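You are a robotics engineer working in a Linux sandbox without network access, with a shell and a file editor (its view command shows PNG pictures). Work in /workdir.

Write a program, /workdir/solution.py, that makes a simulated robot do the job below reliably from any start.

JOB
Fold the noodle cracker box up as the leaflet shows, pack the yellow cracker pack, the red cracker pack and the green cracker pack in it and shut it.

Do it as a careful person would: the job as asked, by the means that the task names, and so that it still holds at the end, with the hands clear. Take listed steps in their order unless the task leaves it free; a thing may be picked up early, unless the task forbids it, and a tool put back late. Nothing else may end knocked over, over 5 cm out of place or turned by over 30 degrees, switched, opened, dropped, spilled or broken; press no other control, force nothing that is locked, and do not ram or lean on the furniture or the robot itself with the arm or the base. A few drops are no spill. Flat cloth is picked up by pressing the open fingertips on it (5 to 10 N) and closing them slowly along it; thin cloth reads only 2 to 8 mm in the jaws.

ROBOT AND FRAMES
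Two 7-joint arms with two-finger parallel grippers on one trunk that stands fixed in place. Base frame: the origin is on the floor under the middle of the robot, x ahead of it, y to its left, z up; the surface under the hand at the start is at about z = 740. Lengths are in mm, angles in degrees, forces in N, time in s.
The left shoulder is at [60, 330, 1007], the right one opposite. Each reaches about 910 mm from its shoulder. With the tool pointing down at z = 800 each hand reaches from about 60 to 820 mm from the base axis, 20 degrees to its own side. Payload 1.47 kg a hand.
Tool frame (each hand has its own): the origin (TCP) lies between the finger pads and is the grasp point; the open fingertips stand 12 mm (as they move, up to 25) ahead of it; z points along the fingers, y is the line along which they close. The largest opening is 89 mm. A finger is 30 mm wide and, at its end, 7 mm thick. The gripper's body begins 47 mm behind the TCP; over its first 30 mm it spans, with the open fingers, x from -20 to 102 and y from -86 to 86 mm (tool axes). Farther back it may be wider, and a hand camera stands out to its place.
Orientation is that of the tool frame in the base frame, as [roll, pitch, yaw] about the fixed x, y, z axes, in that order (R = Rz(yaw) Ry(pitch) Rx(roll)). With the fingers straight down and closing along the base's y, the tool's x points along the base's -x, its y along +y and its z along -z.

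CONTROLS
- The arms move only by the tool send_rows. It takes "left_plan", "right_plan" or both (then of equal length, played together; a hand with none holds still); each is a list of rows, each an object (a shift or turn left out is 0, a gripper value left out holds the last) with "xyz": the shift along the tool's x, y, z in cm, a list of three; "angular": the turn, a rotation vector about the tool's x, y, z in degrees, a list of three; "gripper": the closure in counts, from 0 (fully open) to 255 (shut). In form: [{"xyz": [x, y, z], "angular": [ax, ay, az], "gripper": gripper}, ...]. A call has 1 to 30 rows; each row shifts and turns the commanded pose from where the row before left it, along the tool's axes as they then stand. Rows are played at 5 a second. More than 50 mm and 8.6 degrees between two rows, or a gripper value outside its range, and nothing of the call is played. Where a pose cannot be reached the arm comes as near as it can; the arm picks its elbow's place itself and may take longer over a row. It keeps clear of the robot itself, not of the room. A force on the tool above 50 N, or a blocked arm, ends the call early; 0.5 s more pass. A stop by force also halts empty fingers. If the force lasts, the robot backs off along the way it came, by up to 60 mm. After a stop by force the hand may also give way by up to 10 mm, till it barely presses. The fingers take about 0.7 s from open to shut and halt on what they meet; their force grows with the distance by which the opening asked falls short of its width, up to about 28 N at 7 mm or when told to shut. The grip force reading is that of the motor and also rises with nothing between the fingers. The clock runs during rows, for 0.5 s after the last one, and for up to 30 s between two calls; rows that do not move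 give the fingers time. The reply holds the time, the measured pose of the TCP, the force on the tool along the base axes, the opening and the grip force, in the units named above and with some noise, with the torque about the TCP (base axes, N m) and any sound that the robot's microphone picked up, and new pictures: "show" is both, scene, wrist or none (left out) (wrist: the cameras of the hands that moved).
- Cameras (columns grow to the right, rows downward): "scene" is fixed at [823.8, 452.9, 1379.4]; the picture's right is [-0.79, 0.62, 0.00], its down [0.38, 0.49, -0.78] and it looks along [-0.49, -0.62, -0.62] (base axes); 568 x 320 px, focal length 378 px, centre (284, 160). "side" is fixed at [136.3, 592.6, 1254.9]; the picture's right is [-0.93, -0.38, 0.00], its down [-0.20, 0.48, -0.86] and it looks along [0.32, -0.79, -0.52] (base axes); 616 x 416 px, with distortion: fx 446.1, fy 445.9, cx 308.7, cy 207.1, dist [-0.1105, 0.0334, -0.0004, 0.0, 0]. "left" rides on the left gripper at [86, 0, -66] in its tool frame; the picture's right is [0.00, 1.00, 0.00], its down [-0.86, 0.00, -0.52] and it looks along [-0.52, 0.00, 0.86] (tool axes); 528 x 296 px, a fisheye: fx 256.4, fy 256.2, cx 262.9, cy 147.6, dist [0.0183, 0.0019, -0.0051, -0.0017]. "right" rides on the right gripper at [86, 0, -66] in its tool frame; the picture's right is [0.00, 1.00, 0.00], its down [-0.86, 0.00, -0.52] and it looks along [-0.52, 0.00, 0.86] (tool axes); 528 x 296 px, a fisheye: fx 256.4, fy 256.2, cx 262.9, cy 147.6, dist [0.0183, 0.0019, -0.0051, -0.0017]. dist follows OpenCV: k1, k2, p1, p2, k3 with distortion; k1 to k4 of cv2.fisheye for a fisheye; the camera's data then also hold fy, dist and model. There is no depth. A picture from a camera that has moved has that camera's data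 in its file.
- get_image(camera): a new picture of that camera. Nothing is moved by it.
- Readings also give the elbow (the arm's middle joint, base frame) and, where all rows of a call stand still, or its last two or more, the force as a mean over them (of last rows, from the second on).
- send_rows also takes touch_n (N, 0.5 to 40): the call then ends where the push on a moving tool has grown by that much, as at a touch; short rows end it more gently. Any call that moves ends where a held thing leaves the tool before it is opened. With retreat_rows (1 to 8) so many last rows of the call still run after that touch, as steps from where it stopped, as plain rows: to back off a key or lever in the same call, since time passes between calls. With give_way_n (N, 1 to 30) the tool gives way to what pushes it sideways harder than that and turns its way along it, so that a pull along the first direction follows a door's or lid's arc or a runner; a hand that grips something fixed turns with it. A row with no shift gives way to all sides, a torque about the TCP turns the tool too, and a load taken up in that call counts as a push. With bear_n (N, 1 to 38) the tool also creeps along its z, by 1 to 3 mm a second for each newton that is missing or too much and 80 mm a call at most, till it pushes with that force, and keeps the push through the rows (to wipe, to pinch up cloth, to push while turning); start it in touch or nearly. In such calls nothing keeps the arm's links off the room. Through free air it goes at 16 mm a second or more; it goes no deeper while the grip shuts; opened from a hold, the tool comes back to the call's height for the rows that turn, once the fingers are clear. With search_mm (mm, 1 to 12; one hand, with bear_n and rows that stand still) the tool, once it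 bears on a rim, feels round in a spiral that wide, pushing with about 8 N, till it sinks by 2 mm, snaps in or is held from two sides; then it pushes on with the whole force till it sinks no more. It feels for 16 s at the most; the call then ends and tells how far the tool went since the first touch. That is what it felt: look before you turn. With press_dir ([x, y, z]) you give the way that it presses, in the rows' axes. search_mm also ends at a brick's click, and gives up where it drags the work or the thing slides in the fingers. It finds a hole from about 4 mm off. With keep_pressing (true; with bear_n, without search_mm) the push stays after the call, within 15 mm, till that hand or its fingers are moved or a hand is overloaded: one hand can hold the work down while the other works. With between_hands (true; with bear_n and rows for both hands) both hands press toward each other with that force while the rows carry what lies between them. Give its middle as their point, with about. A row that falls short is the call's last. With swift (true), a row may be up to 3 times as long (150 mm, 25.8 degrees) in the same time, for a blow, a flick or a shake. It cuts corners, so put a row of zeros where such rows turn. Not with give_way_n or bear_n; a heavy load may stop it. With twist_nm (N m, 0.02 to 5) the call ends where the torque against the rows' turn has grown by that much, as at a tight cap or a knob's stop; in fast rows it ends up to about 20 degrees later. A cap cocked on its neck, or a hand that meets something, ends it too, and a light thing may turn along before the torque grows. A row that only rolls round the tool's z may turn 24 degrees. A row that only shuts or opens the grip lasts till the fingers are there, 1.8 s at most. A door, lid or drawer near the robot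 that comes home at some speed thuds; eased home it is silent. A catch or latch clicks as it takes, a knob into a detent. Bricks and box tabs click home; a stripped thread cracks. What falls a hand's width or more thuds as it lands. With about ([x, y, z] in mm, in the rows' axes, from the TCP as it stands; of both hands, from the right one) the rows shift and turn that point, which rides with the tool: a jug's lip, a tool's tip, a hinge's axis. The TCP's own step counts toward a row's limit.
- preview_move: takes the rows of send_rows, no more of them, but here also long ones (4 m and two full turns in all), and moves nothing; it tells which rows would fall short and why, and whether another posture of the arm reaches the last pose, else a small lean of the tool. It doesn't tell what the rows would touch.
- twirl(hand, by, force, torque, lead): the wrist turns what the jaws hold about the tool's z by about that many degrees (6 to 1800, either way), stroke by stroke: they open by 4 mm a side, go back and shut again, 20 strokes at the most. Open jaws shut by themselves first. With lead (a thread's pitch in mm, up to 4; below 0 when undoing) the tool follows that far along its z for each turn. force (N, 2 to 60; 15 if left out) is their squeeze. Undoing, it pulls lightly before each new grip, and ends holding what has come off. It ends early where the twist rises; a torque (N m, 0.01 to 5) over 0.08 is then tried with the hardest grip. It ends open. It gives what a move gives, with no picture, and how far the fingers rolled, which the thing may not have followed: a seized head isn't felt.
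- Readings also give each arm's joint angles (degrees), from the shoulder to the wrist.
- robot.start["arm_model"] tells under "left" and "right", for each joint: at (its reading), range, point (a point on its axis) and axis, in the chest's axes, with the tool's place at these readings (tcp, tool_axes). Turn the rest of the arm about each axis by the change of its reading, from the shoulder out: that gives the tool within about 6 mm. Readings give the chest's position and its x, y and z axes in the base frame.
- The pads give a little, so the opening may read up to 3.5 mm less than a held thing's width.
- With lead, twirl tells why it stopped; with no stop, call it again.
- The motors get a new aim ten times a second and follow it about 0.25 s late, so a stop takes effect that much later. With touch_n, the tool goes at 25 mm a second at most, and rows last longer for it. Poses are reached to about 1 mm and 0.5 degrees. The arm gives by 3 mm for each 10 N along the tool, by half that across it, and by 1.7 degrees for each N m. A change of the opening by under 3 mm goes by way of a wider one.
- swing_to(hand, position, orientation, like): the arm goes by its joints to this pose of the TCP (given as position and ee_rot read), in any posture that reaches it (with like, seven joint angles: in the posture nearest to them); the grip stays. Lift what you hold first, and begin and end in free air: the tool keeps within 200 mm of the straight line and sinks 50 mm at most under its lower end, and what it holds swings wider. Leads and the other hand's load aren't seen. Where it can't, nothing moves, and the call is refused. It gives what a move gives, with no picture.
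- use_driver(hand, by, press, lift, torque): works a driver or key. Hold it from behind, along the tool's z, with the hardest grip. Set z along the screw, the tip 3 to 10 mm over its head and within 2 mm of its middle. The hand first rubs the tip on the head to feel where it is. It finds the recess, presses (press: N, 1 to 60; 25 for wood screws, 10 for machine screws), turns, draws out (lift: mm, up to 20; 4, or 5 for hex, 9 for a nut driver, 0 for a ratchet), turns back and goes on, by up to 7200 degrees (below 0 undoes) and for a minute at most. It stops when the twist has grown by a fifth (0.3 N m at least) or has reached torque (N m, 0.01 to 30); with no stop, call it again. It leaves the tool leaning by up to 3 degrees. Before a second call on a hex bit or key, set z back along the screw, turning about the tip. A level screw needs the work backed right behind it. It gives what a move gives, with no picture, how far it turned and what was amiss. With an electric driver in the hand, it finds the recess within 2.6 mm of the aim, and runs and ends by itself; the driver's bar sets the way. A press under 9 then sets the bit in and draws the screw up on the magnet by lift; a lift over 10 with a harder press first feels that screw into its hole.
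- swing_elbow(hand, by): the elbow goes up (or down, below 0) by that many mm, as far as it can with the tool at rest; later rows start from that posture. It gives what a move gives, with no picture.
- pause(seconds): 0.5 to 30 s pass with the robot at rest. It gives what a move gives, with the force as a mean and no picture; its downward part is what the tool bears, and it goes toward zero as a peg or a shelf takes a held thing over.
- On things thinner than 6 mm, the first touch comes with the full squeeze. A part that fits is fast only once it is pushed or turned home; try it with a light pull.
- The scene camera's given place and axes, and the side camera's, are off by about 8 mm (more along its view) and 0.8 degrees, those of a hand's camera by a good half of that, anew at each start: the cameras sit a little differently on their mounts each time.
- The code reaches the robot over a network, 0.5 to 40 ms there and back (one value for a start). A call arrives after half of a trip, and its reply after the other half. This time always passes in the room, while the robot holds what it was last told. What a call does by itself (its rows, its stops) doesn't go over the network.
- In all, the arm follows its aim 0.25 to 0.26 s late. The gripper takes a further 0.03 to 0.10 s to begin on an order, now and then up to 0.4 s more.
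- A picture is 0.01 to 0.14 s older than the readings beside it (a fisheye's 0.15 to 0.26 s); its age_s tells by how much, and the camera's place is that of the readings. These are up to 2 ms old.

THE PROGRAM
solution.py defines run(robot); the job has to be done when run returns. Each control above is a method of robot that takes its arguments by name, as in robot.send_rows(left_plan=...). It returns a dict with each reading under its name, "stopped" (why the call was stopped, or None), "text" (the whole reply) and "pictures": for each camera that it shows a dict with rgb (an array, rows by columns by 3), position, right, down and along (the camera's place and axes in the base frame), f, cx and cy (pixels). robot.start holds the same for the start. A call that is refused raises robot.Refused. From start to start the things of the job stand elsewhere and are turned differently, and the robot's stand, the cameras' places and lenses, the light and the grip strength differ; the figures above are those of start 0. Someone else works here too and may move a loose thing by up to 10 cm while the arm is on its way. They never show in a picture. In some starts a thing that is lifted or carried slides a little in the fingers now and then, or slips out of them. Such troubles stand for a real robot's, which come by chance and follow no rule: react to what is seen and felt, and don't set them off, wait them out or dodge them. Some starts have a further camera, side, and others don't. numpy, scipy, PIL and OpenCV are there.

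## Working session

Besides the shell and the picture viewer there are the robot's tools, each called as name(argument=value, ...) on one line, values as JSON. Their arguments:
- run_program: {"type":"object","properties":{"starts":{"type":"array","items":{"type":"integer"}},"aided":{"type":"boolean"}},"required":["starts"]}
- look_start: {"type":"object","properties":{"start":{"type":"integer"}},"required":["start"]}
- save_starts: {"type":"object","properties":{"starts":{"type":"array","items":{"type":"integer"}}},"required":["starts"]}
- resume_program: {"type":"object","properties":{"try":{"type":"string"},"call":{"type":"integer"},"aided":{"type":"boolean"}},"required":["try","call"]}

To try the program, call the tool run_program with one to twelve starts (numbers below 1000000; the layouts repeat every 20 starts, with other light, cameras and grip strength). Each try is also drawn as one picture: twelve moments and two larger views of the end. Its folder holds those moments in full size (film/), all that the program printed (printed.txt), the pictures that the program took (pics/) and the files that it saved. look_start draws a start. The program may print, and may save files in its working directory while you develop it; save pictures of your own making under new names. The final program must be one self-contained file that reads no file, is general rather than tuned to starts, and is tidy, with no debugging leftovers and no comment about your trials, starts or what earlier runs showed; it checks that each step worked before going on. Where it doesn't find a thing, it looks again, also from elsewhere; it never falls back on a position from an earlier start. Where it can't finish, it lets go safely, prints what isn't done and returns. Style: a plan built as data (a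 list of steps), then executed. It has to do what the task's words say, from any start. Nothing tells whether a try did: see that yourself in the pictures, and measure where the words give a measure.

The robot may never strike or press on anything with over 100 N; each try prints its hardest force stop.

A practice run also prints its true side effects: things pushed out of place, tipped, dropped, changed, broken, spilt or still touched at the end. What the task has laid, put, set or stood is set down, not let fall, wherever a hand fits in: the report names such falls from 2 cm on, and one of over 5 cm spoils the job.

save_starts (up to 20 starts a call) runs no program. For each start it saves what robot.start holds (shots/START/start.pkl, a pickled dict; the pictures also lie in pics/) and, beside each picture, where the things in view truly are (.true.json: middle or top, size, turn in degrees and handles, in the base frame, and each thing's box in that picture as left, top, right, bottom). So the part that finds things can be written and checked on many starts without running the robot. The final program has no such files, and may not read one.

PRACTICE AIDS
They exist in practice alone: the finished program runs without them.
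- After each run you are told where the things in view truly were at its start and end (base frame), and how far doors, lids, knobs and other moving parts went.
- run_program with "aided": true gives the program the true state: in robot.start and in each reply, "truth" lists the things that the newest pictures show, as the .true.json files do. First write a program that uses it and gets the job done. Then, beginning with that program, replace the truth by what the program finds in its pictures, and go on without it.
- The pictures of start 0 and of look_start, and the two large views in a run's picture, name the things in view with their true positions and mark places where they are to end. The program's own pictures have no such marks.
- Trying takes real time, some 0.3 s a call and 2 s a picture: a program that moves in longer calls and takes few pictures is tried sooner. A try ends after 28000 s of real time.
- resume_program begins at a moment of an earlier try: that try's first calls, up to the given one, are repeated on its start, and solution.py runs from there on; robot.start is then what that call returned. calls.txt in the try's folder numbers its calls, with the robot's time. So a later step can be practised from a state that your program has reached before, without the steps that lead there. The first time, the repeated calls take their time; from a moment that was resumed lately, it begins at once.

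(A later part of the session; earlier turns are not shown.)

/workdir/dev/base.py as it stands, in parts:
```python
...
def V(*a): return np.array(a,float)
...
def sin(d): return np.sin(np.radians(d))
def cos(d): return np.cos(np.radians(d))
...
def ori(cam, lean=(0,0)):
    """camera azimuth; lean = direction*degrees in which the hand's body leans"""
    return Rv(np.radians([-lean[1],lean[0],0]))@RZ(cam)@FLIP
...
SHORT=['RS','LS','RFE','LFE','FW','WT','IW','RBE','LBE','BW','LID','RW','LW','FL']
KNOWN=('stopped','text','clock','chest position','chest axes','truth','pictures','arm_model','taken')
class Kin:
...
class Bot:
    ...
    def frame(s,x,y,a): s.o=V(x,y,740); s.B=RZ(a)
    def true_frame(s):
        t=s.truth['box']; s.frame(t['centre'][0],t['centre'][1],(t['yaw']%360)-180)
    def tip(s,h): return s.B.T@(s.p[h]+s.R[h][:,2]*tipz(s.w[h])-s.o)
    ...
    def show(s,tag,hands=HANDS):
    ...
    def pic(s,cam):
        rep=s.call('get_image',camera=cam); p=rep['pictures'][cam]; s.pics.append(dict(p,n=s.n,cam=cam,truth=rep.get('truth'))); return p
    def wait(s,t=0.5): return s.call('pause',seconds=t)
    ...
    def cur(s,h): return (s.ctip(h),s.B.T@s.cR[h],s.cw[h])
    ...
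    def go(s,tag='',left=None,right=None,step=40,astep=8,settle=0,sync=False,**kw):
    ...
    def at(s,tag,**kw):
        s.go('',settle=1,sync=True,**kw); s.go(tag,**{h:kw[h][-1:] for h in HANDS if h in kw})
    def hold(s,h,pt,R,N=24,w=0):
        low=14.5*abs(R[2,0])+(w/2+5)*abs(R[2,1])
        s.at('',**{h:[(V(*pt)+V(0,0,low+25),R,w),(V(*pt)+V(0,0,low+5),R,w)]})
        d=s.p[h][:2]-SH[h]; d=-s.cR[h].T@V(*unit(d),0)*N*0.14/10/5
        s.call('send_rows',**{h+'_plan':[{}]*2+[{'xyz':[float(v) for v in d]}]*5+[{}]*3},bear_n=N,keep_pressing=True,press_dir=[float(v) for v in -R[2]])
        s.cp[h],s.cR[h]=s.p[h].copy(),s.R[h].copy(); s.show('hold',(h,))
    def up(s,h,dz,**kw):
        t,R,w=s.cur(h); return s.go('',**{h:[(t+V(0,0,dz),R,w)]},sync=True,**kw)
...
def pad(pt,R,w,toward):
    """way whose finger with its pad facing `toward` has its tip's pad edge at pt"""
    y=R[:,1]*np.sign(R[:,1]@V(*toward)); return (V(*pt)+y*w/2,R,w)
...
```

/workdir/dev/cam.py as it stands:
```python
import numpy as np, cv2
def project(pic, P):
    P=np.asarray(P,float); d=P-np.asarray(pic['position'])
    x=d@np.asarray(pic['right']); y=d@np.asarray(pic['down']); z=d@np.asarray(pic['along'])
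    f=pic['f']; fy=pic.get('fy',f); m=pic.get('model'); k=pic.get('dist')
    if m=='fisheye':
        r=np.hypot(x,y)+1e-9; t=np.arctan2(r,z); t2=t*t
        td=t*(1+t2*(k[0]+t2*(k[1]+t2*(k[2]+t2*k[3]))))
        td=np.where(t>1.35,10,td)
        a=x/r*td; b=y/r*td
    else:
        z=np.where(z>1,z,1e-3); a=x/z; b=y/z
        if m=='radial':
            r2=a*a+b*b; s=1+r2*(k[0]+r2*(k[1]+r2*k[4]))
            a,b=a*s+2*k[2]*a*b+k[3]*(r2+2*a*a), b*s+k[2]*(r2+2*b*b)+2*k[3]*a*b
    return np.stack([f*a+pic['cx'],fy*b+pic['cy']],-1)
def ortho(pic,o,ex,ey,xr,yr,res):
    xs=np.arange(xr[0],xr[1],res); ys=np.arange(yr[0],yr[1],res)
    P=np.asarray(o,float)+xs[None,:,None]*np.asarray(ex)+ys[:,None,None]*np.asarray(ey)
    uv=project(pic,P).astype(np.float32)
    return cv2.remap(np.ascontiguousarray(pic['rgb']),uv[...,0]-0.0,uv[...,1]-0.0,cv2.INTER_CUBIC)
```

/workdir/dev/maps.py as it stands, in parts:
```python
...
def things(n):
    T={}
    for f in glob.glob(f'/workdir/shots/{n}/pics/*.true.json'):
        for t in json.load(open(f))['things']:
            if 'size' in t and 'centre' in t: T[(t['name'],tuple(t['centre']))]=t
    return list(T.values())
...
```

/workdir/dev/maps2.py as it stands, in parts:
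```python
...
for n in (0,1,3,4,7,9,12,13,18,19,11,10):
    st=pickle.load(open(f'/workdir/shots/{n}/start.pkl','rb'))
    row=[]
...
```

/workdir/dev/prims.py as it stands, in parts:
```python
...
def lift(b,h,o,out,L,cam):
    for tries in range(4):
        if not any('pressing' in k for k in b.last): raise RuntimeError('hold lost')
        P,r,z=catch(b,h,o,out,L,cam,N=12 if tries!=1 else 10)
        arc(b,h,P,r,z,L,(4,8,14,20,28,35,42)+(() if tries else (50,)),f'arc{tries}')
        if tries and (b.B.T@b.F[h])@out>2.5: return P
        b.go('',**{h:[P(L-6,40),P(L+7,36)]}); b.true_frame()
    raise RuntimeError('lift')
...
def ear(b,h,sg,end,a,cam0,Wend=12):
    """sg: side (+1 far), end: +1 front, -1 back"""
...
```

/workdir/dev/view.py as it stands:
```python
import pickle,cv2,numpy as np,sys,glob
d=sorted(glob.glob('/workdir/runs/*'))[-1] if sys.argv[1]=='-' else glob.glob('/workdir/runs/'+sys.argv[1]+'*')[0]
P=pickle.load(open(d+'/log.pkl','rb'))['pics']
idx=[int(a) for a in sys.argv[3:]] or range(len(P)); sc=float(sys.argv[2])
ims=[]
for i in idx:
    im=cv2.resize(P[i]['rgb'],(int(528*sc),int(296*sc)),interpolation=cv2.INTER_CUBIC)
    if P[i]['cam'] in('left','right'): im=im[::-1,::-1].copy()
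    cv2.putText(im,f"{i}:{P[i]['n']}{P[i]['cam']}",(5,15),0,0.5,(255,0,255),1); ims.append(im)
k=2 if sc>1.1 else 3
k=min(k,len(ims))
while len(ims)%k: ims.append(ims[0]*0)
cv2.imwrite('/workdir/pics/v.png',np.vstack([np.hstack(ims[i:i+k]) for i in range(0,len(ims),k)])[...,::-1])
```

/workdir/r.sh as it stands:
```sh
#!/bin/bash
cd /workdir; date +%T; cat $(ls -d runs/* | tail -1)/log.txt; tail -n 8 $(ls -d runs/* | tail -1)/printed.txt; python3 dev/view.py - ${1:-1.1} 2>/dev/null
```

```bash
cd /workdir && ./r.sh 1.3 | sed 's/RBE=-35 LBE=-17//'
```

```text
08:11:34
  0  222s start    L[ -1.5 135.9  77. ] F[-0.8 -0.2  0.6] w70 R[ 15.2 -58.3   5.2] F[-0.2 -5.1 24.8] w0 box[0. 0. 1.]-0/0 RS=82 LS=83 RFE=78 LFE=78 FW=1 WT=4 IW=74 
  3  228s push     L[70.6 39.8 35.8] F[ 1.8 -0.3 -0.1] w61 box[0. 0. 1.]-0/0 RS=82 LS=92 RFE=78 LFE=78 WT=4 IW=74 
  4  229s off      L[86.7 40.  91.1] F[-0.3 -0.5 -0.9] w61 box[0. 0. 1.]-0/0 RS=82 LS=88 RFE=78 LFE=78 WT=4 IW=74 
  7  234s push     L[-71.1  39.1  35.9] F[-2.9  0.9  1.3] w61 box[0. 0. 1.]-0/0 RS=92 LS=88 RFE=78 LFE=78 WT=4 IW=74 
  8  236s off      L[-86.2  39.7  91.3] F[0.4 0.1 0. ] w61 box[0. 0. 1.]-0/0 RS=92 LS=88 RFE=78 LFE=78 WT=4 IW=74 
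 10  238s sides    L[  0.8 149.  100.3] F[-0.7  0.2  0.1] w61 R[ 15.3 -57.9   5.2] F[-1.4 -4.6 24.3] w0 box[0. 0. 1.]-0/0 RS=92 LS=88 RFE=78 LFE=78 WT=4 IW=74 
 13  243s pinch    L[  0.2 142.   20.2] F[0.1 0.2 0.5] w3 box[0. 0. 1.]-0/0 RS=92 LS=88 RFE=78 LFE=78 WT=5 IW=85 
 14  246s pull     L[  0.4 111.6  65.7] F[-2.1  4.1 -0.6] w3 box[0. 0. 2.]-0/1 RS=84 LS=83 RFE=83 LFE=83 FW=54 WT=4 IW=52  BW=1
 15  248s let go   L[  0.7 131.3  47.6] F[-0.  0.  0.] w70 box[0.1 1.  1. ]-0/0 RS=84 LS=83 RFE=78 LFE=78 FW=24 WT=3 IW=66 
 16  250s behind   L[  1.  110.7  19.2] F[ 0.5 -0.1 -0.6] w70 box[0.1 1.  1. ]-0/0 RS=84 LS=83 RFE=78 LFE=78 FW=24 WT=3 IW=66 
 17  253s up       L[ 1.2 56.  39.1] F[0.4 3.2 2. ] w70 box[0.1 1.  1. ]-0/0 RS=82 LS=81 RFE=89 LFE=89 FW=86 WT=3 IW=66 
 19  254s lean     L[ 0.3 63.5 59.7] F[-0.4  3.8 -0.8] w72 box[0.1 1.  2. ]-0/0 RS=82 LS=81 RFE=88 LFE=88 FW=83 WT=3 IW=66 
 20  256s roll165  L[ 0.2 81.7 52.3] F[-1.5  9.6 -0.4] w49 box[0. 0. 3.]-0/1 RS=83 LS=81 RFE=85 LFE=84 FW=67 WT=-4 IW=98  BW=1
 21  257s roll180  L[ 0.1 79.8 46.7] F[-2.7  8.9  0.1] w47 box[0. 0. 2.]-0/1 RS=83 LS=81 RFE=86 LFE=85 FW=69 WT=-3 IW=107  BW=1
 22  259s roll200  L[ 0.  75.8 42.1] F[0.7 5.5 1.8] w46 box[0. 0. 1.]-0/0 RS=84 LS=84 RFE=87 LFE=89 FW=75 WT=-2 IW=112 
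 23  260s roll220  L[ 0.3 72.7 39. ] F[-0.7  3.   6.3] w45 box[0. 0. 1.]-0/0 RS=85 LS=85 RFE=88 LFE=88 FW=80 WT=1 IW=113 
 24  261s roll235  L[ 0.2 71.6 32.8] F[-0.7 -1.9  5.7] w43 box[0. 0. 1.]-0/0 RS=86 LS=86 RFE=89 LFE=89 FW=84 WT=4 IW=118 
 25  263s roll248  L[ 0.4 71.9 27.7] F[ 2.1 -6.8  1.9] w40 box[0. 0. 1.]-0/0 RS=88 LS=88 RFE=89 LFE=89 FW=86 WT=3 IW=124 
 26  263s roll258  L[ 0.3 72.8 26. ] F[  2.1 -10.2   2.3] w38 box[-0.9  1.1  1. ]-0/0 RS=88 LS=88 RFE=89 LFE=89 FW=86 WT=3 IW=127 
 27  265s roll265  L[-0.1 75.4 20.7] F[  2.9 -11.9   0.4] w35 box[-0.6  3.1  1. ]-0/0 RS=89 LS=89 RFE=89 LFE=89 FW=88 WT=3 IW=134 
 28  266s roll270  L[-0.6 78.1 17.3] F[  2.4 -12.3  -0.6] w31 box[-1.4  5.2  1. ]-0/0 RS=90 LS=90 RFE=90 LFE=90 FW=89 WT=4 IW=138 
 30  268s squeeze  L[-0.9 82.5 14.8] F[ 1.2 -6.4  0. ] w21 box[-1.4  5.2  2. ]-0/0 RS=90 LS=90 RFE=90 LFE=90 FW=91 WT=22 IW=136 
 32  270s down     L[ 0.2 84.4 14.2] F[-4.5  5.7  5.9] w16 box[-0.4  5.1  1. ]-0/0 RS=90 LS=90 RFE=90 LFE=90 FW=91 WT=35 IW=131 
```

```bash
cd /workdir && cat > dev/e14.py <<'E'
def main(b):
    b.true_frame(); b.both=True; b.show('start'); b.cw['left']=0
    b.up('right',30); b.up('right',60); b.show('up')
    R=ori(-90,(-25,0))
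    b.at('over',right=[((-78,40,100),R,0),((-72,80,70),R,0)])
    for z in (60,56,52,48,44,40,37):
        b.go('press',right=[((-72,80,z),R,0)],step=2)
        if b.F['right'][2]>38: break
    b.pic('left'); b.pic('right'); b.wait(2); b.show('held')
    b.go('up',right=[((-72,80,70),R,0),((-90,0,120),R,0)],step=15)
    t,R,w=b.cur('left')
    b.go('open',left=[(t,R,30)],settle=3); b.up('left',100); b.pic('left'); b.wait(2); b.show('end')
E
cat dev/base.py dev/prims.py dev/e14.py > solution.py; tail -3 runs/027_start1/calls.txt
```

```text
175 267.9 s get_image
176 269.6 s send_rows
177 269.6 s get_image
```

resume_program(try="027_start1", call=176, aided=true)

```text
start 1: the program ran to its end; ended at 291 s after 17 calls; force stops 0; side effects: none; picture: runs/028_start1/film.png
truly, at the start (base frame, mm): noodle cracker box middle [388.0, -211.0, 741.0], turned -177.0 degrees; yellow cracker pack middle [407.0, 53.0, 750.0], turned 23.0 degrees; noodle cracker box inside top [388.0, -213.0, 743.0], turned -177.0 degrees; red cracker pack middle [385.0, 191.0, 750.0], turned -15.0 degrees; green cracker pack middle [566.0, 61.0, 750.0], turned -132.0 degrees; bamboo slat middle [405.0, 292.0, 756.0], turned 0.0 degrees; dowel cap middle [550.0, 330.0, 749.0], turned 90.0 degrees; bamboo slat middle [405.0, 346.0, 756.0], turned 0.0 degrees; dowel cap middle [605.0, 330.0, 749.0], turned 90.0 degrees; dowel cap middle [550.0, 385.0, 749.0], turned 90.0 degrees; bamboo slat middle [405.0, 400.0, 756.0], turned 0.0 degrees; dowel cap middle [605.0, 385.0, 749.0], turned 90.0 degrees; bamboo slat middle [405.0, 454.0, 756.0], turned 0.0 degrees; noodle cracker box front wall middle [382.0, -101.0, 741.0], turned to -0.0 degrees (shut 90.0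, open 0.0); noodle cracker box left side middle [513.0, -205.0, 741.0], turned to 0.0 degrees (shut 90.0, open 0.0); noodle cracker box wall top middle [380.0, -73.0, 741.0], turned to -0.0 degrees (shut 90.0, open 0.0)
truly, at the end (base frame, mm): noodle cracker box middle [395.0, -236.0, 742.0], turned -173.0 degrees; yellow cracker pack middle [407.0, 53.0, 750.0], turned 23.0 degrees; noodle cracker box inside top [395.0, -238.0, 743.0], turned -173.0 degrees; red cracker pack middle [385.0, 191.0, 750.0], turned -15.0 degrees; green cracker pack middle [566.0, 61.0, 750.0], turned -132.0 degrees; noodle cracker box inner wall middle [384.0, -143.0, 792.0], turned to 80.1 degrees (shut 90.0, open 0.0); noodle cracker box wall top middle [382.0, -121.0, 783.0], turned to 33.7 degrees (shut 90.0, open 0.0); noodle cracker box front wall middle [383.0, -136.0, 761.0], turned to 52.0 degrees (shut 90.0, open 0.0); noodle cracker box right side middle [295.0, -248.0, 766.0], turned to 90.5 degrees (shut 90.0, open 0.0); noodle cracker box left front ear middle [458.0, -143.0, 767.0], turned to 85.5 degrees (shut 90.0, open 0.0); noodle cracker box right front ear middle [314.0, -161.0, 765.0], turned to 87.8 degrees (shut 90.0, open 0.0); noodle cracker box right back ear middle [291.0, -355.0, 766.0], turned to -35.2 degrees (shut 90.0, open 0.0); noodle cracker box left side middle [497.0, -225.0, 766.0], turned to 87.6 degrees (shut 90.0, open 0.0); noodle cracker box back wall middle [408.0, -347.0, 742.0], turned to -0.0 degrees (shut 90.0, open 0.0); noodle cracker box left back ear middle [517.0, -332.0, 765.0], turned to -16.7 degrees (shut 90.0, open 0.0); noodle cracker box right lid wing middle [306.0, -468.0, 742.0], turned to 0.0 degrees (shut 90.0, open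 0.0)
truly, parts that move: noodle cracker box front wall turns from 90 (shut) to 0 (open) degrees: -0 at the start, -0 to 90.7 on the way, 52 at the end; noodle cracker box left side turns from 90 (shut) to 0 (open) degrees: 0 at the start, 0 to 91.9 on the way, 87.6 at the end; noodle cracker box wall top turns from 90 (shut) to 0 (open) degrees: -0 at the start, -3.6 to 61.9 on the way, 33.7 at the end; noodle cracker box back wall turns from 90 (shut) to 0 (open) degrees: 0.3 at the start, -1.4 to 1.2 on the way, -0 at the end; noodle cracker box inner wall turns from 90 (shut) to 0 (open) degrees: 73.6 at the start, 52 to 137.8 on the way, 80.1 at the end; noodle cracker box left back ear turns from 90 (shut) to 0 (open) degrees: -16.8 at the start, -16.8 to -16.7 on the way, -16.7 at the end; noodle cracker box right front ear turns from 90 (shut) to 0 (open) degrees: 77.7 at the start, 77.6 to 90.1 on the way, 87.8 at the end; noodle cracker box left front ear turns from 90 (shut) to 0 (open) degrees: 78.2 at the start, 78.2 to 90.1 on the way, 85.5 at the end
```

```bash
cd /workdir && ./r.sh 1.3 | sed 's/RBE=-35 LBE=-17//'
```

```text
08:14:40
  0  270s start    L[ 0.6 79.2 14.3] F[-4.2  5.4  5.7] w17 R[ 15.  -58.4   5. ] F[-0.7  3.4 23.8] w0 box[0. 0. 1.]-0/0 RS=90 LS=90 RFE=90 LFE=90 FW=91 WT=35 IW=131 
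  2  271s up       L[ 2.7 77.2 13.7] F[0.3 1.6 4.1] w12 R[  8.6 -58.9  83.7] F[-0.8  0.7 -0.5] w0 box[ 2.4 -5.3  2. ]-0/1 RS=90 LS=90 RFE=90 LFE=90 FW=91 WT=47 IW=127  BW=-1
  4  275s over     L[ 2.9 77.7 12.8] F[1.9 0.3 3.3] w9 R[-71.5  79.9  70.3] F[-1.2 -0.5 -1.3] w0 box[ 2.4 -5.3  2. ]-0/0 RS=91 LS=91 RFE=90 LFE=90 FW=91 WT=58 IW=121 
  5  277s press    L[ 2.3 77.5 12.7] F[2.4 0.9 2.9] w9 R[-72.2  80.5  60.6] F[-0.8  0.5  0.1] w0 box[ 1.3 -6.2  2. ]-0/0 RS=91 LS=91 RFE=90 LFE=90 FW=91 WT=59 IW=121 
  6  278s press    L[ 2.3 77.5 12.7] F[2.1 0.6 2.4] w9 R[-72.   80.6  56.8] F[-2.2 -0.3  1. ] w0 box[ 1.3 -6.2  2. ]-0/0 RS=91 LS=91 RFE=90 LFE=90 FW=91 WT=59 IW=120 
  7  278s press    L[ 2.3 77.6 12.7] F[2.7 0.6 2.8] w9 R[-72.   80.8  54.4] F[-3.8 -2.   8.7] w0 box[ 1.3 -6.2  2. ]-0/0 RS=91 LS=91 RFE=90 LFE=90 FW=90 WT=59 IW=120 
  8  279s press    L[ 2.5 77.9 12.6] F[3.1 1.3 3. ] w9 R[-71.9  81.3  53.9] F[-13.2  -4.5  25.6] w0 box[ 1.4 -5.2  3. ]-0/1 RS=91 LS=91 RFE=90 LFE=90 FW=90 WT=60 IW=120  BW=-1
  9  280s press    L[ 3.2 78.3 12.3] F[2.8 2.3 4.1] w9 R[-71.4  82.5  53.5] F[-19.2  -9.3  43.5] w0 box[ 2.4 -5.3  4. ]-0/2 RS=91 LS=91 RFE=90 LFE=90 FW=90 WT=61 IW=118  BW=-1
 12  283s held     L[ 3.9 78.6 12.4] F[3.9 1.8 2.9] w9 R[-70.4  82.7  53.5] F[-17.1  -7.9  41.5] w0 box[ 2.4 -5.3  4. ]-0/2 RS=91 LS=91 RFE=90 LFE=90 FW=90 WT=62 IW=118  BW=-1
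 13  285s up       L[ 0.3 77.3 12.4] F[-0.3  1.5  4. ] w9 R[-90.    1.1 119.5] F[0.9 0.2 0.1] w0 box[-0.7 -6.   2. ]-0/0 RS=91 LS=91 RFE=90 LFE=90 FW=90 WT=61 IW=119 
 14  286s open     L[ 1.2 77.8 11.6] F[-0.1 -0.3 -0.1] w31 R[-89.3   0.5 119.5] F[-0.1  0.1  0.1] w0 box[0.5 4.  2. ]-0/0 RS=91 LS=90 RFE=90 LFE=90 FW=87 WT=44 IW=107 
 17  291s end      L[  1.4  78.5 111.5] F[-0.  0.  0.] w30 R[-89.3   0.5 119.5] F[ 0.   0.1 -0.1] w0 box[ -1.3 -10.9   2. ]-0/0 RS=90 LS=88 RFE=88 LFE=86 FW=52 WT=34 IW=80 
```

```bash
cd /workdir && cat > dev/e14.py <<'E'
def main(b):
    b.true_frame(); b.both=True; b.show('start'); b.cw['left']=0
    t,R,w=b.cur('right'); tl,Rl,wl=b.cur('left')
    b.go('loose',left=[(tl,Rl,10.5)],settle=4)
    for dz in (3,6,8,10,12):
        b.go('press',right=[(t+V(0.25*dz,0,-dz),R,0)],left=[(tl-Z*dz*0.4,Rl,10.5)],step=2)
        if b.F['right'][2]>38: break
    b.pic('left'); b.wait(1); b.show('held')
    b.go('wiggle',left=[(tl-Z*6,Rl,13)],settle=3)
    b.go('wiggle',left=[(tl-Z*6,Rl,0)],settle=3)
    b.go('wiggle',left=[(tl-Z*10,Rl,0)],step=2,settle=3)
    b.go('up',right=[((-72,80,70),R,0),((-90,0,120),R,0)],step=15)
    t,R,w=b.cur('left')
    b.go('open',left=[(t,R,30)],settle=3); b.up('left',100); b.pic('left'); b.wait(2); b.show('end')
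E
cat dev/base.py dev/prims.py dev/e14.py > solution.py; sed -n 181,185p runs/028_start1/calls.txt
```

```text
181 276.6 s send_rows
182 277.5 s send_rows
183 278.4 s send_rows
184 279.3 s send_rows
185 280.2 s send_rows
```

resume_program(try="028_start1", call=182, aided=true)

```text
start 1: the program ran to its end; ended at 298 s after 16 calls; force stops 0; side effects: none; picture: runs/029_start1/film.png
truly, at the start (base frame, mm): noodle cracker box middle [388.0, -211.0, 741.0], turned -177.0 degrees; yellow cracker pack middle [407.0, 53.0, 750.0], turned 23.0 degrees; noodle cracker box inside top [388.0, -213.0, 743.0], turned -177.0 degrees; red cracker pack middle [385.0, 191.0, 750.0], turned -15.0 degrees; green cracker pack middle [566.0, 61.0, 750.0], turned -132.0 degrees; bamboo slat middle [405.0, 292.0, 756.0], turned 0.0 degrees; dowel cap middle [550.0, 330.0, 749.0], turned 90.0 degrees; bamboo slat middle [405.0, 346.0, 756.0], turned 0.0 degrees; dowel cap middle [605.0, 330.0, 749.0], turned 90.0 degrees; dowel cap middle [550.0, 385.0, 749.0], turned 90.0 degrees; bamboo slat middle [405.0, 400.0, 756.0], turned 0.0 degrees; dowel cap middle [605.0, 385.0, 749.0], turned 90.0 degrees; bamboo slat middle [405.0, 454.0, 756.0], turned 0.0 degrees; noodle cracker box front wall middle [382.0, -101.0, 741.0], turned to -0.0 degrees (shut 90.0, open 0.0); noodle cracker box left side middle [513.0, -205.0, 741.0], turned to 0.0 degrees (shut 90.0, open 0.0); noodle cracker box wall top middle [380.0, -73.0, 741.0], turned to -0.0 degrees (shut 90.0, open 0.0)
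truly, at the end (base frame, mm): noodle cracker box middle [397.0, -232.0, 742.0], turned -173.0 degrees; yellow cracker pack middle [407.0, 53.0, 750.0], turned 23.0 degrees; noodle cracker box inside top [397.0, -234.0, 743.0], turned -173.0 degrees; red cracker pack middle [385.0, 191.0, 750.0], turned -15.0 degrees; green cracker pack middle [566.0, 61.0, 750.0], turned -132.0 degrees; noodle cracker box wall top middle [387.0, -149.0, 790.0], turned to 85.4 degrees (shut 90.0, open 0.0); noodle cracker box inner wall middle [388.0, -153.0, 766.0], turned to 93.7 degrees (shut 90.0, open 0.0); noodle cracker box front wall middle [387.0, -146.0, 766.0], turned to 89.4 degrees (shut 90.0, open 0.0); noodle cracker box right side middle [297.0, -244.0, 766.0], turned to 90.9 degrees (shut 90.0, open 0.0); noodle cracker box right back ear middle [294.0, -350.0, 766.0], turned to -35.2 degrees (shut 90.0, open 0.0); noodle cracker box left side middle [498.0, -220.0, 766.0], turned to 90.7 degrees (shut 90.0, open 0.0); noodle cracker box back wall middle [410.0, -342.0, 741.0], turned to -0.0 degrees (shut 90.0, open 0.0); noodle cracker box left back ear middle [518.0, -328.0, 766.0], turned to -16.7 degrees (shut 90.0, open 0.0); noodle cracker box right lid wing middle [308.0, -463.0, 742.0], turned to 0.0 degrees (shut 90.0, open 0.0); noodle cracker box lid middle [422.0, -447.0, 741.0], turned to 0.0 degrees (shut 90.0, open 0.0); noodle cracker box left lid wing middle [538.0, -436.0, 742.0], turned to 0.0 degrees (shut 90.0, open 0.0)
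truly, parts that move: noodle cracker box front wall turns from 90 (shut) to 0 (open) degrees: -0 at the start, -0 to 90.7 on the way, 89.4 at the end; noodle cracker box left side turns from 90 (shut) to 0 (open) degrees: 0 at the start, 0 to 90.7 on the way, 90.7 at the end; noodle cracker box wall top turns from 90 (shut) to 0 (open) degrees: -0 at the start, -0 to 87.2 on the way, 85.4 at the end; noodle cracker box inner wall turns from 90 (shut) to 0 (open) degrees: 131.1 at the start, 93.3 to 131.1 on the way, 93.7 at the end; noodle cracker box back wall turns from 90 (shut) to 0 (open) degrees: 0.2 at the start, -1.5 to 0.2 on the way, -0 at the end; noodle cracker box left front ear turns from 90 (shut) to 0 (open) degrees: 90.1 at the start, 89.6 to 90.1 on the way, 89.6 at the end; noodle cracker box right front ear turns from 90 (shut) to 0 (open) degrees: 90.1 at the start, 89.6 to 90.1 on the way, 89.6 at the end; noodle cracker box left back ear turns from 90 (shut) to 0 (open) degrees: -16.7 at the start, -16.7 to -16.7 on the way, -16.7 at the end
```

```bash
cd /workdir && ./r.sh 1.3 | sed 's/RBE=-35 LBE=-17//'
```

```text
08:18:30
  0  278s start    L[ 1.4 83.7 12.7] F[ 1.1 -0.2  3.3] w9 R[-73.3  86.7  57. ] F[-1.2  0.1  1.8] w0 box[0. 0. 2.]-0/0 RS=91 LS=91 RFE=90 LFE=90 FW=91 WT=59 IW=120 
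  1  279s loose    L[ 0.6 85.1 11.8] F[ 2.6 -0.2  2.1] w12 R[-73.3  86.6  56.6] F[-2.8  0.   1.2] w0 box[0.4 3.  2. ]-0/0 RS=91 LS=91 RFE=90 LFE=90 FW=91 WT=49 IW=125 
  2  280s press    L[ 0.9 85.3 11.7] F[2.1 1.8 2.8] w12 R[-72.5  86.9  55.7] F[-6.6 -2.3  6.4] w0 box[0.4 3.  2. ]-0/0 RS=91 LS=91 RFE=90 LFE=90 FW=91 WT=51 IW=123 
  3  281s press    L[ 1.3 86.7 10.6] F[2.6 3.6 5. ] w10 R[-72.   87.3  54.1] F[-10.8  -3.9  16.7] w0 box[0.4 3.  3. ]-0/1 RS=91 LS=91 RFE=90 LFE=90 FW=91 WT=58 IW=121  BW=-1
  4  282s press    L[ 1.5 86.7 10.4] F[2.6 4.6 6. ] w10 R[-71.7  87.4  53.8] F[-12.7  -6.   24.4] w0 box[0.4 3.  3. ]-0/1 RS=91 LS=91 RFE=90 LFE=90 FW=90 WT=60 IW=120  BW=-1
  5  283s press    L[ 1.8 86.8 10.1] F[3.3 7.8 7.1] w10 R[-71.2  87.9  53.6] F[-17.8  -9.9  36. ] w0 box[1.4 2.9 4. ]-0/1 RS=91 LS=91 RFE=90 LFE=90 FW=90 WT=62 IW=117  BW=-1
  6  284s press    L[ 2.4 87.   8.7] F[5.1 5.  3.1] w10 R[-70.4  87.6  51.9] F[-18.6  -8.   36.9] w0 box[1.4 2.9 3. ]-0/1 RS=91 LS=91 RFE=90 LFE=90 FW=90 WT=79 IW=102  BW=-1 LID=-1
  8  286s held     L[ 2.8 86.9  8.5] F[4.6 5.1 3.6] w10 R[-69.9  87.6  51.7] F[-18.1  -8.5  36.2] w0 box[1.4 2.9 3. ]-0/1 RS=91 LS=91 RFE=90 LFE=90 FW=90 WT=80 IW=100  BW=-1 heard:click, click
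  9  287s wiggle   L[ 2.6 85.1  7. ] F[4.4 2.7 3.3] w13 R[-69.6  88.2  51.2] F[-14.6  -5.8  28.6] w0 box[1.4 2.9 3. ]-1/1 RS=91 LS=91 RFE=90 LFE=90 FW=90 WT=87 IW=93  BW=-2 LID=-1
 10  288s wiggle   L[ 2.4 86.8  6.5] F[5.9 4.5 4. ] w10 R[-69.4  87.5  51.2] F[-13.2  -7.3  28.6] w0 box[2.5 3.7 2. ]-1/1 RS=91 LS=91 RFE=90 LFE=90 FW=90 WT=87 IW=93  BW=-1
 11  290s wiggle   L[ 2.6 86.7  6.4] F[ 4.1  8.2 10.8] w10 R[-69.2  87.5  51.2] F[-11.9  -6.7  26.9] w0 box[2.5 3.7 2. ]-1/1 RS=91 LS=91 RFE=90 LFE=90 FW=90 WT=87 IW=93  BW=-1
 12  292s up       L[ 0.7 82.6  6.4] F[2.5 1.5 8.1] w9 R[-90.3   0.6 119.7] F[-0.6  0.7 -0.2] w0 box[ 0.9 -1.1  2. ]-0/0 RS=91 LS=91 RFE=90 LFE=90 FW=90 WT=87 IW=94 
 13  295s open     L[ 0.3 84.3  2.6] F[0.1 0.7 3.2] w30 R[-89.5   0.2 119.6] F[-0.1  0.2  0. ] w0 box[-0.1 -1.   1. ]-0/0 RS=91 LS=91 RFE=90 LFE=90 FW=89 WT=85 IW=94 
 16  298s end      L[ -0.1  84.2 101.9] F[ 0.  -0.1  0.1] w30 R[-89.4   0.2 119.6] F[0.1 0.1 0. ] w0 box[-0.1 -1.   2. ]-0/0 RS=91 LS=91 RFE=90 LFE?90 FW=89 WT=85 IW=94 
```

```bash
cd /workdir
tail -2 runs/029_start1/calls.txt; python3 - <<'E'
import sys; sys.path.insert(0,'dev')
import pickle,json,glob,numpy as np,cv2
from cam import *
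best=[]
for n in range(20):
    st=pickle.load(open(f'shots/{n}/start.pkl','rb'))
    T=[t for f in glob.glob(f'shots/{n}/pics/*.true.json') for t in json.load(open(f))['things'] if t['name']=='noodle cracker box'][0]
    a=np.radians(T['yaw']%360-180); ex=np.array([np.cos(a),np.sin(a),0]); ey=np.array([-np.sin(a),np.cos(a),0]); o=np.array([*T['centre'][:2],743.])
    p=st['pictures']['right']; q=o+ey*-230
    uv=project(p,np.array([o+ey*y+ex*x for x in(-140,140) for y in(-130,-345)]))
    ok=((uv>0)&(uv<[528,296])).all()
    best.append((ok,-np.linalg.norm(q-np.array(p['position'])),n,o,ex,ey,p))
best.sort(key=lambda t:t[:2],reverse=True)
ims=[]
for ok,d,n,o,ex,ey,p in best[:2]:
    print(n,ok,d)
    im=ortho(p,o,ex,ey,(-160,160),(-350,-60),0.4)
    for x in range(-160,160,20): cv2.line(im,(int((x+160)/0.4),0),(int((x+160)/0.4),8),(255,0,0))
    for y in range(-340,-60,20): cv2.line(im,(0,int((y+350)/0.4)),(8,int((y+350)/0.4)),(255,0,0)); cv2.putText(im,str(y),(9,int((y+350)/0.4)+4),0,0.35,(255,0,0))
    ims.append(im)
cv2.imwrite('pics/v.png',np.hstack(ims)[...,::-1])
E
```

```text
197 295.8 s get_image
198 298.3 s pause
13 True -443.3985666327
8 True -447.5361061551677
```

View /workdir/pics/v.png

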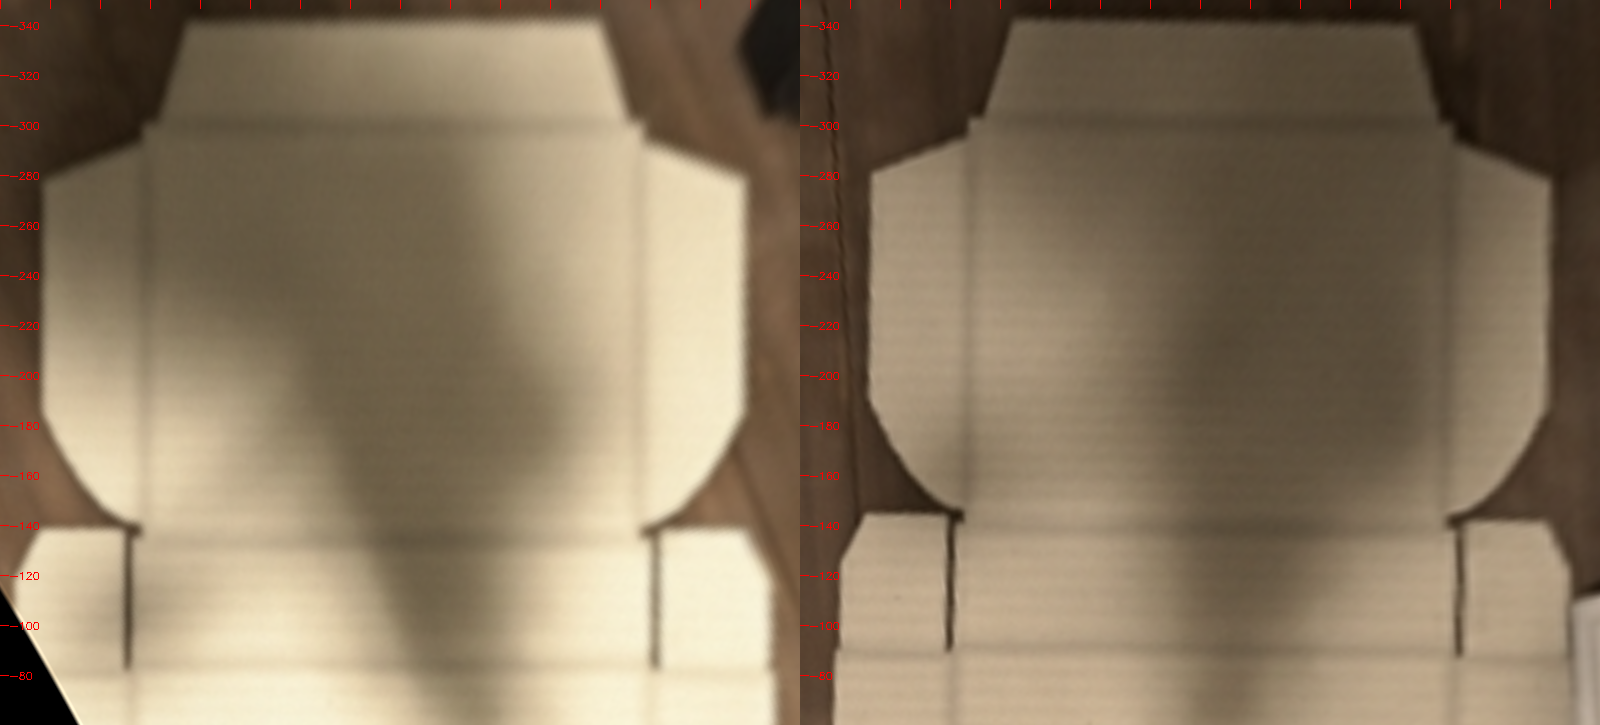

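```bash
cd /workdir
cat >> dev/prims.py <<'E'
def grab_front(b,h='left',x=0):
    b.at('',**{h:[((x,83,90),ori(0),40),((x,83,18),ori(0),40)]},step=25)
    b.go('grab',**{h:[((x,83,18),ori(0),0)]},settle=3,sync=True)
def drop_front(b,h='left'):
    t,R,w=b.cur(h); b.go('',**{h:[(t,R,40)]},settle=2); b.up(h,90)
def carry(b,x,y,a,h='left'):
    t,R,w=b.cur(h); b.frame(x,y,a); b.go('carry',**{h:[(t,R,w)]},step=15,astep=3)
def wing(b,h,o,out,L,cam,th,hold):
    P=lift(b,h,o,out,L,cam)
    b.go('up',**{h:[P(14,29),P(-1.5,29)]},step=8)
    R=ori(cam,3*out[:2]); Q=lambda x,z,W:pad(o+out*x+Z*z,R,W,-out); r=L-9
    T=lambda t,W,dz=0:Q(r*cos(t)+1.5*sin(t),1.5+r*sin(t)-1.5*cos(t)+dz,W)
    ts=[t for t in (110,125,140,155) if t<th-5]+[th]
    b.go('over',**{h:[T(t,40) for t in ts]},step=6)
    dz=0; want=T(th,40)[0][2]
    for i in range(2 if th>140 else 0):
        e=b.tip(h)[2]-want
        if e<1 or b.F[h][2]>33: break
        dz-=min(e,5); b.go('press',**{h:[T(th,40,dz)]},step=2)
    if hold: b.wait(hold); b.show('held',(h,))
    b.go('off',**{h:[T(t,40) for t in (140,115) if t<th]+[Q(0,33,50),Q(30,34,60),Q(35,75,60)]},step=15)
E
cat > dev/e15.py <<'E'
def main(b):
    b.true_frame(); b.cw['left']=30
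    b.go('',right=[((-120,-110,120),ori(0),60)])
    grab_front(b); carry(b,385,-110,5); b.pic('left'); b.wait(); b.show('moved')
    b.go('',right=[((-130,-90,110),ori(0),60)]); b.pic('right'); b.true_frame()
    ear(b,'right',-1,-1,90,0,14)
    b.go('',right=[((130,-90,110),ori(0),60)]); b.pic('right'); b.true_frame()
    ear(b,'right',1,-1,90,0,14)
    b.go('',right=[((120,-210,120),ori(-90),70)]); b.pic('right')
    drop_front(b); b.pic('left'); b.true_frame(); b.show('ears')
    Rl=ori(80,(0,12))
    b.go('',left=[((-30,-175,110),Rl,0)]); b.hold('left',(-30,-175,3),Rl)
    wing(b,'right',V(97,-205,0),X,40,-90,166,4); b.pic('right')
    b.up('left',60); b.up('right',50); b.true_frame()
    b.go('',right=[((120,-300,130),ori(-90),70),((-120,-300,130),ori(-90),70),((-120,-210,120),ori(-90),70)])
    b.go('',left=[((30,-175,70),Rl,0)]); b.hold('left',(30,-175,3),Rl)
    wing(b,'right',V(-97,-205,0),-X,40,-90,166,4); b.pic('right')
    b.up('left',40); b.up('right',50); b.true_frame()
    b.go('',right=[((-100,-310,120),ori(0),70),((0,-310,100),ori(0),70)])
    b.hold('left',(0,-185,3),Rl)
    wing(b,'right',V(0,-297.7,0),-Y,41.3,0,115,0); b.pic('right')
    b.up('left',110); b.wait(); b.show('end')
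E
cat dev/base.py dev/prims.py dev/e15.py > solution.py
```

```text
(no output)
```

resume_program(try="029_start1", call=198, aided=true)

```text
start 1: the program ran to its end; ended at 425 s after 93 calls; force stops 0; side effects: gift box lid is still touched; picture: runs/030_start1/film.png
truly, at the start (base frame, mm): noodle cracker box middle [388.0, -211.0, 741.0], turned -177.0 degrees; yellow cracker pack middle [407.0, 53.0, 750.0], turned 23.0 degrees; noodle cracker box inside top [388.0, -213.0, 743.0], turned -177.0 degrees; red cracker pack middle [385.0, 191.0, 750.0], turned -15.0 degrees; green cracker pack middle [566.0, 61.0, 750.0], turned -132.0 degrees; bamboo slat middle [405.0, 292.0, 756.0], turned 0.0 degrees; dowel cap middle [550.0, 330.0, 749.0], turned 90.0 degrees; bamboo slat middle [405.0, 346.0, 756.0], turned 0.0 degrees; dowel cap middle [605.0, 330.0, 749.0], turned 90.0 degrees; dowel cap middle [550.0, 385.0, 749.0], turned 90.0 degrees; bamboo slat middle [405.0, 400.0, 756.0], turned 0.0 degrees; dowel cap middle [605.0, 385.0, 749.0], turned 90.0 degrees; bamboo slat middle [405.0, 454.0, 756.0], turned 0.0 degrees; noodle cracker box front wall middle [382.0, -101.0, 741.0], turned to -0.0 degrees (shut 90.0, open 0.0); noodle cracker box left side middle [513.0, -205.0, 741.0], turned to 0.0 degrees (shut 90.0, open 0.0); noodle cracker box wall top middle [380.0, -73.0, 741.0], turned to -0.0 degrees (shut 90.0, open 0.0)
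truly, at the end (base frame, mm): noodle cracker box middle [392.0, -114.0, 742.0], turned -176.0 degrees; yellow cracker pack middle [407.0, 53.0, 750.0], turned 23.0 degrees; noodle cracker box inside top [392.0, -116.0, 743.0], turned -176.0 degrees; red cracker pack middle [385.0, 191.0, 750.0], turned -15.0 degrees; green cracker pack middle [566.0, 61.0, 750.0], turned -132.0 degrees; noodle cracker box right lid wing middle [294.0, -342.0, 742.0], turned to 0.6 degrees (shut 90.0, open 0.0); noodle cracker box lid middle [409.0, -330.0, 741.0], turned to 0.2 degrees (shut 90.0, open 0.0); noodle cracker box back wall middle [401.0, -225.0, 741.0], turned to -0.1 degrees (shut 90.0, open 0.0); noodle cracker box left lid wing middle [503.0, -326.0, 760.0], turned to 97.1 degrees (shut 90.0, open 0.0); noodle cracker box left back ear middle [473.0, -193.0, 765.0], turned to 86.8 degrees (shut 90.0, open 0.0); noodle cracker box right back ear middle [325.0, -204.0, 765.0], turned to 87.4 degrees (shut 90.0, open 0.0); noodle cracker box lid flap middle [417.0, -431.0, 741.0], turned to 0.0 degrees (shut 90.0, open 0.0); noodle cracker box left side middle [493.0, -107.0, 766.0], turned to 90.7 degrees (shut 90.0, open 0.0); noodle cracker box right side middle [291.0, -122.0, 766.0], turned to 90.9 degrees (shut 90.0, open 0.0); noodle cracker box inner wall middle [386.0, -35.0, 767.0], turned to 96.1 degrees (shut 90.0, open 0.0); noodle cracker box wall top middle [386.0, -31.0, 790.0], turned to 83.0 degrees (shut 90.0, open 0.0)
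truly, parts that move: noodle cracker box front wall turns from 90 (shut) to 0 (open) degrees: -0 at the start, -0 to 90.6 on the way, 89.4 at the end; noodle cracker box left side turns from 90 (shut) to 0 (open) degrees: 0 at the start, 0 to 90.8 on the way, 90.7 at the end; noodle cracker box wall top turns from 90 (shut) to 0 (open) degrees: -0 at the start, -0 to 87.2 on the way, 83 at the end; noodle cracker box inner wall turns from 90 (shut) to 0 (open) degrees: 120.5 at the start, 93.3 to 124.7 on the way, 96.1 at the end; noodle cracker box left front ear turns from 90 (shut) to 0 (open) degrees: 90 at the start, 89.6 to 90.1 on the way, 89.6 at the end; noodle cracker box right side turns from 90 (shut) to 0 (open) degrees: 90.7 at the start, 90.7 to 90.9 on the way, 90.9 at the end; noodle cracker box back wall turns from 90 (shut) to 0 (open) degrees: -0.3 at the start, -1.5 to 0.2 on the way, -0.1 at the end; noodle cracker box right back ear turns from 90 (shut) to 0 (open) degrees: -35.2 at the start, -35.2 to 166.6 on the way, 87.4 at the end
```

```bash
cd /workdir && ./r.sh 1.0 | sed -E 's/RS.9. LS.9. RFE.9. LFE.9. FW.(89|90) WT.8. IW.9.//'
```

```text
08:26:44
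  4  306s grab     L[-0.  83.3 17.9] F[-0.2 -0.  -0.3] w10 box[0. 0. 2.]-0/0 RS=91 LS=91 LFE=90 FW=90 WT=85 IW=95 RBE=-35 LBE=-17
  5  308s carry    L[ 0.  83.7 17.3] F[ 0.3 -0.1  0.4] w10 box[ 1.  -0.1  2. ]0/0 RS=91 LS=91 LFE=90 FW=90 WT=85 IW=95 RBE=-35 LBE?-17
  7  309s moved    L[-0.1 83.5 17.2] F[0.  0.2 0.2] w10 R[-114.7 -236.8  120.4] F[0.2 0.1 0. ] w60 box[ 1.  -0.1  2. ]0/0 RS=91 LS=91 LFE=90 FW=90 WT=85 IW=95 RBE=-35 LBE?-17
 12  320s ear      R[-96.7 -58.9  23.1] F[-1.4 -1.4 -0.8] w12 box[-1.   0.1  2. ]0/0  RBE=167 LBE?-17
 13  321s open     R[-95.5 -58.1  86.3] F[ 0.1  0.3 -0.2] w18 box[-1.   0.1  2. ]0/0  RBE=88 LBE?-17
 18  333s ear      R[ 95.8 -58.8  23.2] F[ 0.5 -0.9 -0.1] w14 box[0. 0. 2.]0/0  RBE=88 LBE=165
 19  335s open     R[ 94.4 -59.3  86.5] F[-0.6 -1.2  0.1] w18 box[0. 0. 2.]0/0  RBE=88 LBE=87
 24  339s ears     L[ -1.8  84.3 106.9] F[-0.7 -0.  -0.1] w40 R[ 119.4 -211.4  119.2] F[ 0.5 -0.3 -0.5] w70 box[0. 0. 2.]0/0  RBE=88 LBE=87
 28  346s hold     L[ -28.9 -177.3    5.3] F[-3.   5.5 23.9] w0 box[ 0.9 -1.1  2. ]0/0  RBE=88 LBE=87
 32  350s low      R[ 107.7 -204.9    2.7] F[ 1.  -0.5 -0.1] w70 box[ 0.9 -1.1  2. ]0/0  RBE=88 LBE=87
 33  352s push     R[ 101.6 -204.9    3.1] F[ 7.1  1.4 -0.9] w71 box[ 0.9 -1.1  2. ]0/0  RBE=88 LBE=87 LW=2
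 34  352s push     R[ 100.8 -205.7    2.8] F[ 9.1  0.6 -0.2] w72 box[ 0.8 -2.1  2. ]0/0  RBE=88 LBE=87 LW=2
 35  353s push     R[ 100.  -206.4    3.5] F[ 9.9  0.2 -0.3] w72 box[ 0.8 -2.1  2. ]0/0  RBE=88 LBE=87 LW=2
 36  354s push     R[  99.6 -206.7    3.4] F[11.5 -1.   0. ] w72 box[ 0.8 -2.1  2. ]0/0  RBE=88 LBE=87 LW=2
 37  356s arc0     R[  79.9 -205.    31.3] F[-1.   0.2  0.5] w70 box[ 0.7 -3.1  2. ]-1/0  RBE=88 LBE=87 LW=12
 42  361s low      R[ 107.1 -205.2    2.3] F[0.1 1.7 0.8] w70 box[0. 0. 2.]0/0  RBE=88 LBE=87 LW=12
 43  362s push     R[ 101.6 -206.6    2.4] F[ 6.8 -0.4  1.3] w71 box[0. 0. 2.]0/0  RBE=88 LBE=87 LW=12
 44  363s push     R[ 101.2 -206.6    3.1] F[ 8.7 -0.1  0.8] w72 box[0. 0. 2.]0/0  RBE=88 LBE=87 LW=13
 45  365s arc1     R[  87.2 -206.7   27. ] F[ 4.4 -0.9 -1.7] w70 box[0. 0. 2.]0/0  RBE=88 LBE=87 LW=54
 46  366s up       R[  63.7 -206.2   32.8] F[ 5.2 -1.5  2.5] w71 box[0. 0. 2.]0/0  RBE=88 LBE=87 LW=92
 47  368s over     R[  48.8 -206.2   14.3] F[ 2.4 -1.6  3.5] w41 box[0. 0. 2.]0/0  RBE=88 LBE=87 LW=160
 48  369s press    R[  47.7 -206.4   10.8] F[ 0.2 -1.5  4.2] w41 box[0. 0. 2.]0/0  RBE=88 LBE=87 LW=166
 49  374s held     R[  47.6 -206.3   10.5] F[ 0.7 -1.2  3.7] w41 box[0. 0. 2.]0/0  RBE=88 LBE=87 LW=167
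 50  376s off      R[ 101.6 -206.1   76.3] F[ 0.1 -0.  -0.5] w60 box[0. 0. 2.]0/0  RBE=88 LBE=87 LW=97
 58  386s hold     L[  31.1 -177.4    5.3] F[-3.9  5.6 23.7] w0 box[ 0.9 -2.1  2. ]0/0  RBE=88 LBE=87 LW=97
 62  391s low      R[-106.9 -205.1    2.7] F[ 0.1 -1.2  2. ] w70 box[ 0.9 -2.1  2. ]0/0  RBE=88 LBE=87 LW=97
 63  392s push     R[ -99.  -205.     2.4] F[-2.2 -0.2  1.7] w70 box[ 0.9 -2.1  2. ]0/0  RBE=88 LBE=87 LW=97
 64  393s push     R[ -98.  -205.2    2.4] F[-6.4 -1.9 -0.8] w71 box[ 1.9 -2.1  2. ]0/0  RBE=88 LBE=87 LW=97
 65  394s push     R[ -96.1 -205.     2.8] F[-8.8 -2.4 -0.4] w72 box[ 3.9 -2.3  2. ]0/0  RBE=88 LBE=87 RW=1 LW=97
 66  394s push     R[ -94.4 -205.1    3.1] F[-9.7 -3.8 -0.2] w72 box[ 5.8 -2.4  2. ]0/0  RBE=88 LBE=87 RW=2 LW=97
 67  395s push     R[ -94.3 -205.1    3.2] F[-10.3  -3.6   0.5] w72 box[ 5.8 -2.4  2. ]0/0  RBE=88 LBE=87 RW=2 LW=97
 68  398s arc0     R[ -75.1 -205.7   35.9] F[-0.6  0.4 -0.4] w70 box[ 5.8 -2.4  2. ]0/0  RBE=88 LBE=87 LW=97
 73  402s low      R[-107.  -205.3    2.2] F[-0.4 -0.8  1.8] w70 box[0. 0. 2.]0/0  RBE=88 LBE=87 LW=97
 74  403s push     R[-100.1 -204.9    2.4] F[-3.3 -1.7  0.5] w71 box[0. 0. 2.]0/0  RBE=88 LBE=87 LW=97
 75  404s push     R[ -99.7 -204.8    2.2] F[-10.7  -3.   -0.2] w72 box[0. 0. 2.]0/0  RBE=88 LBE=87 LW=97
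 76  406s arc1     R[ -83.8 -205.1   30.9] F[-0.1  0.3  0.7] w70 box[0. 0. 2.]0/0  RBE=88 LBE=87 LW=97
 81  411s low      R[-107.7 -204.2    2.5] F[0.3 1.4 2.9] w70 box[0. 0. 2.]0/0  RBE=88 LBE=87 LW=97
 82  412s push     R[ -99.9 -204.9    2.5] F[-3.2 -0.3  1.2] w71 box[0. 0. 2.]0/0  RBE=88 LBE=87 LW=97
 83  413s push     R[ -99.2 -204.7    2.1] F[-10.5  -1.9  -0.4] w71 box[0. 0. 2.]0/0  RBE=88 LBE=87 LW=97
 84  415s arc2     R[ -83.8 -204.1   30.7] F[-0.2  1.2  0.2] w70 box[0. 0. 2.]0/0  RBE=88 LBE=87 LW=97
 89  420s low      R[-107.  -205.3    2.5] F[ 0.1 -0.8  4.1] w70 box[0. 0. 2.]0/0  RBE=88 LBE=87 LW=97
 90  421s push     R[-100.  -204.8    2.2] F[-3.6 -0.8  2.3] w71 box[0. 0. 2.]0/0  RBE=88 LBE=87 LW=97
 91  422s push     R[ -98.9 -204.8    2.2] F[-10.3  -2.7   1.4] w72 box[0. 0. 2.]0/0  RBE=87 LBE=87 LW=97
 92  424s arc3     R[ -83.9 -204.9   30.4] F[-0.2 -0.6  0.2] w70 box[0. 0. 2.]0/0  RBE=87 LBE=87 LW=97
FAILED lift
```

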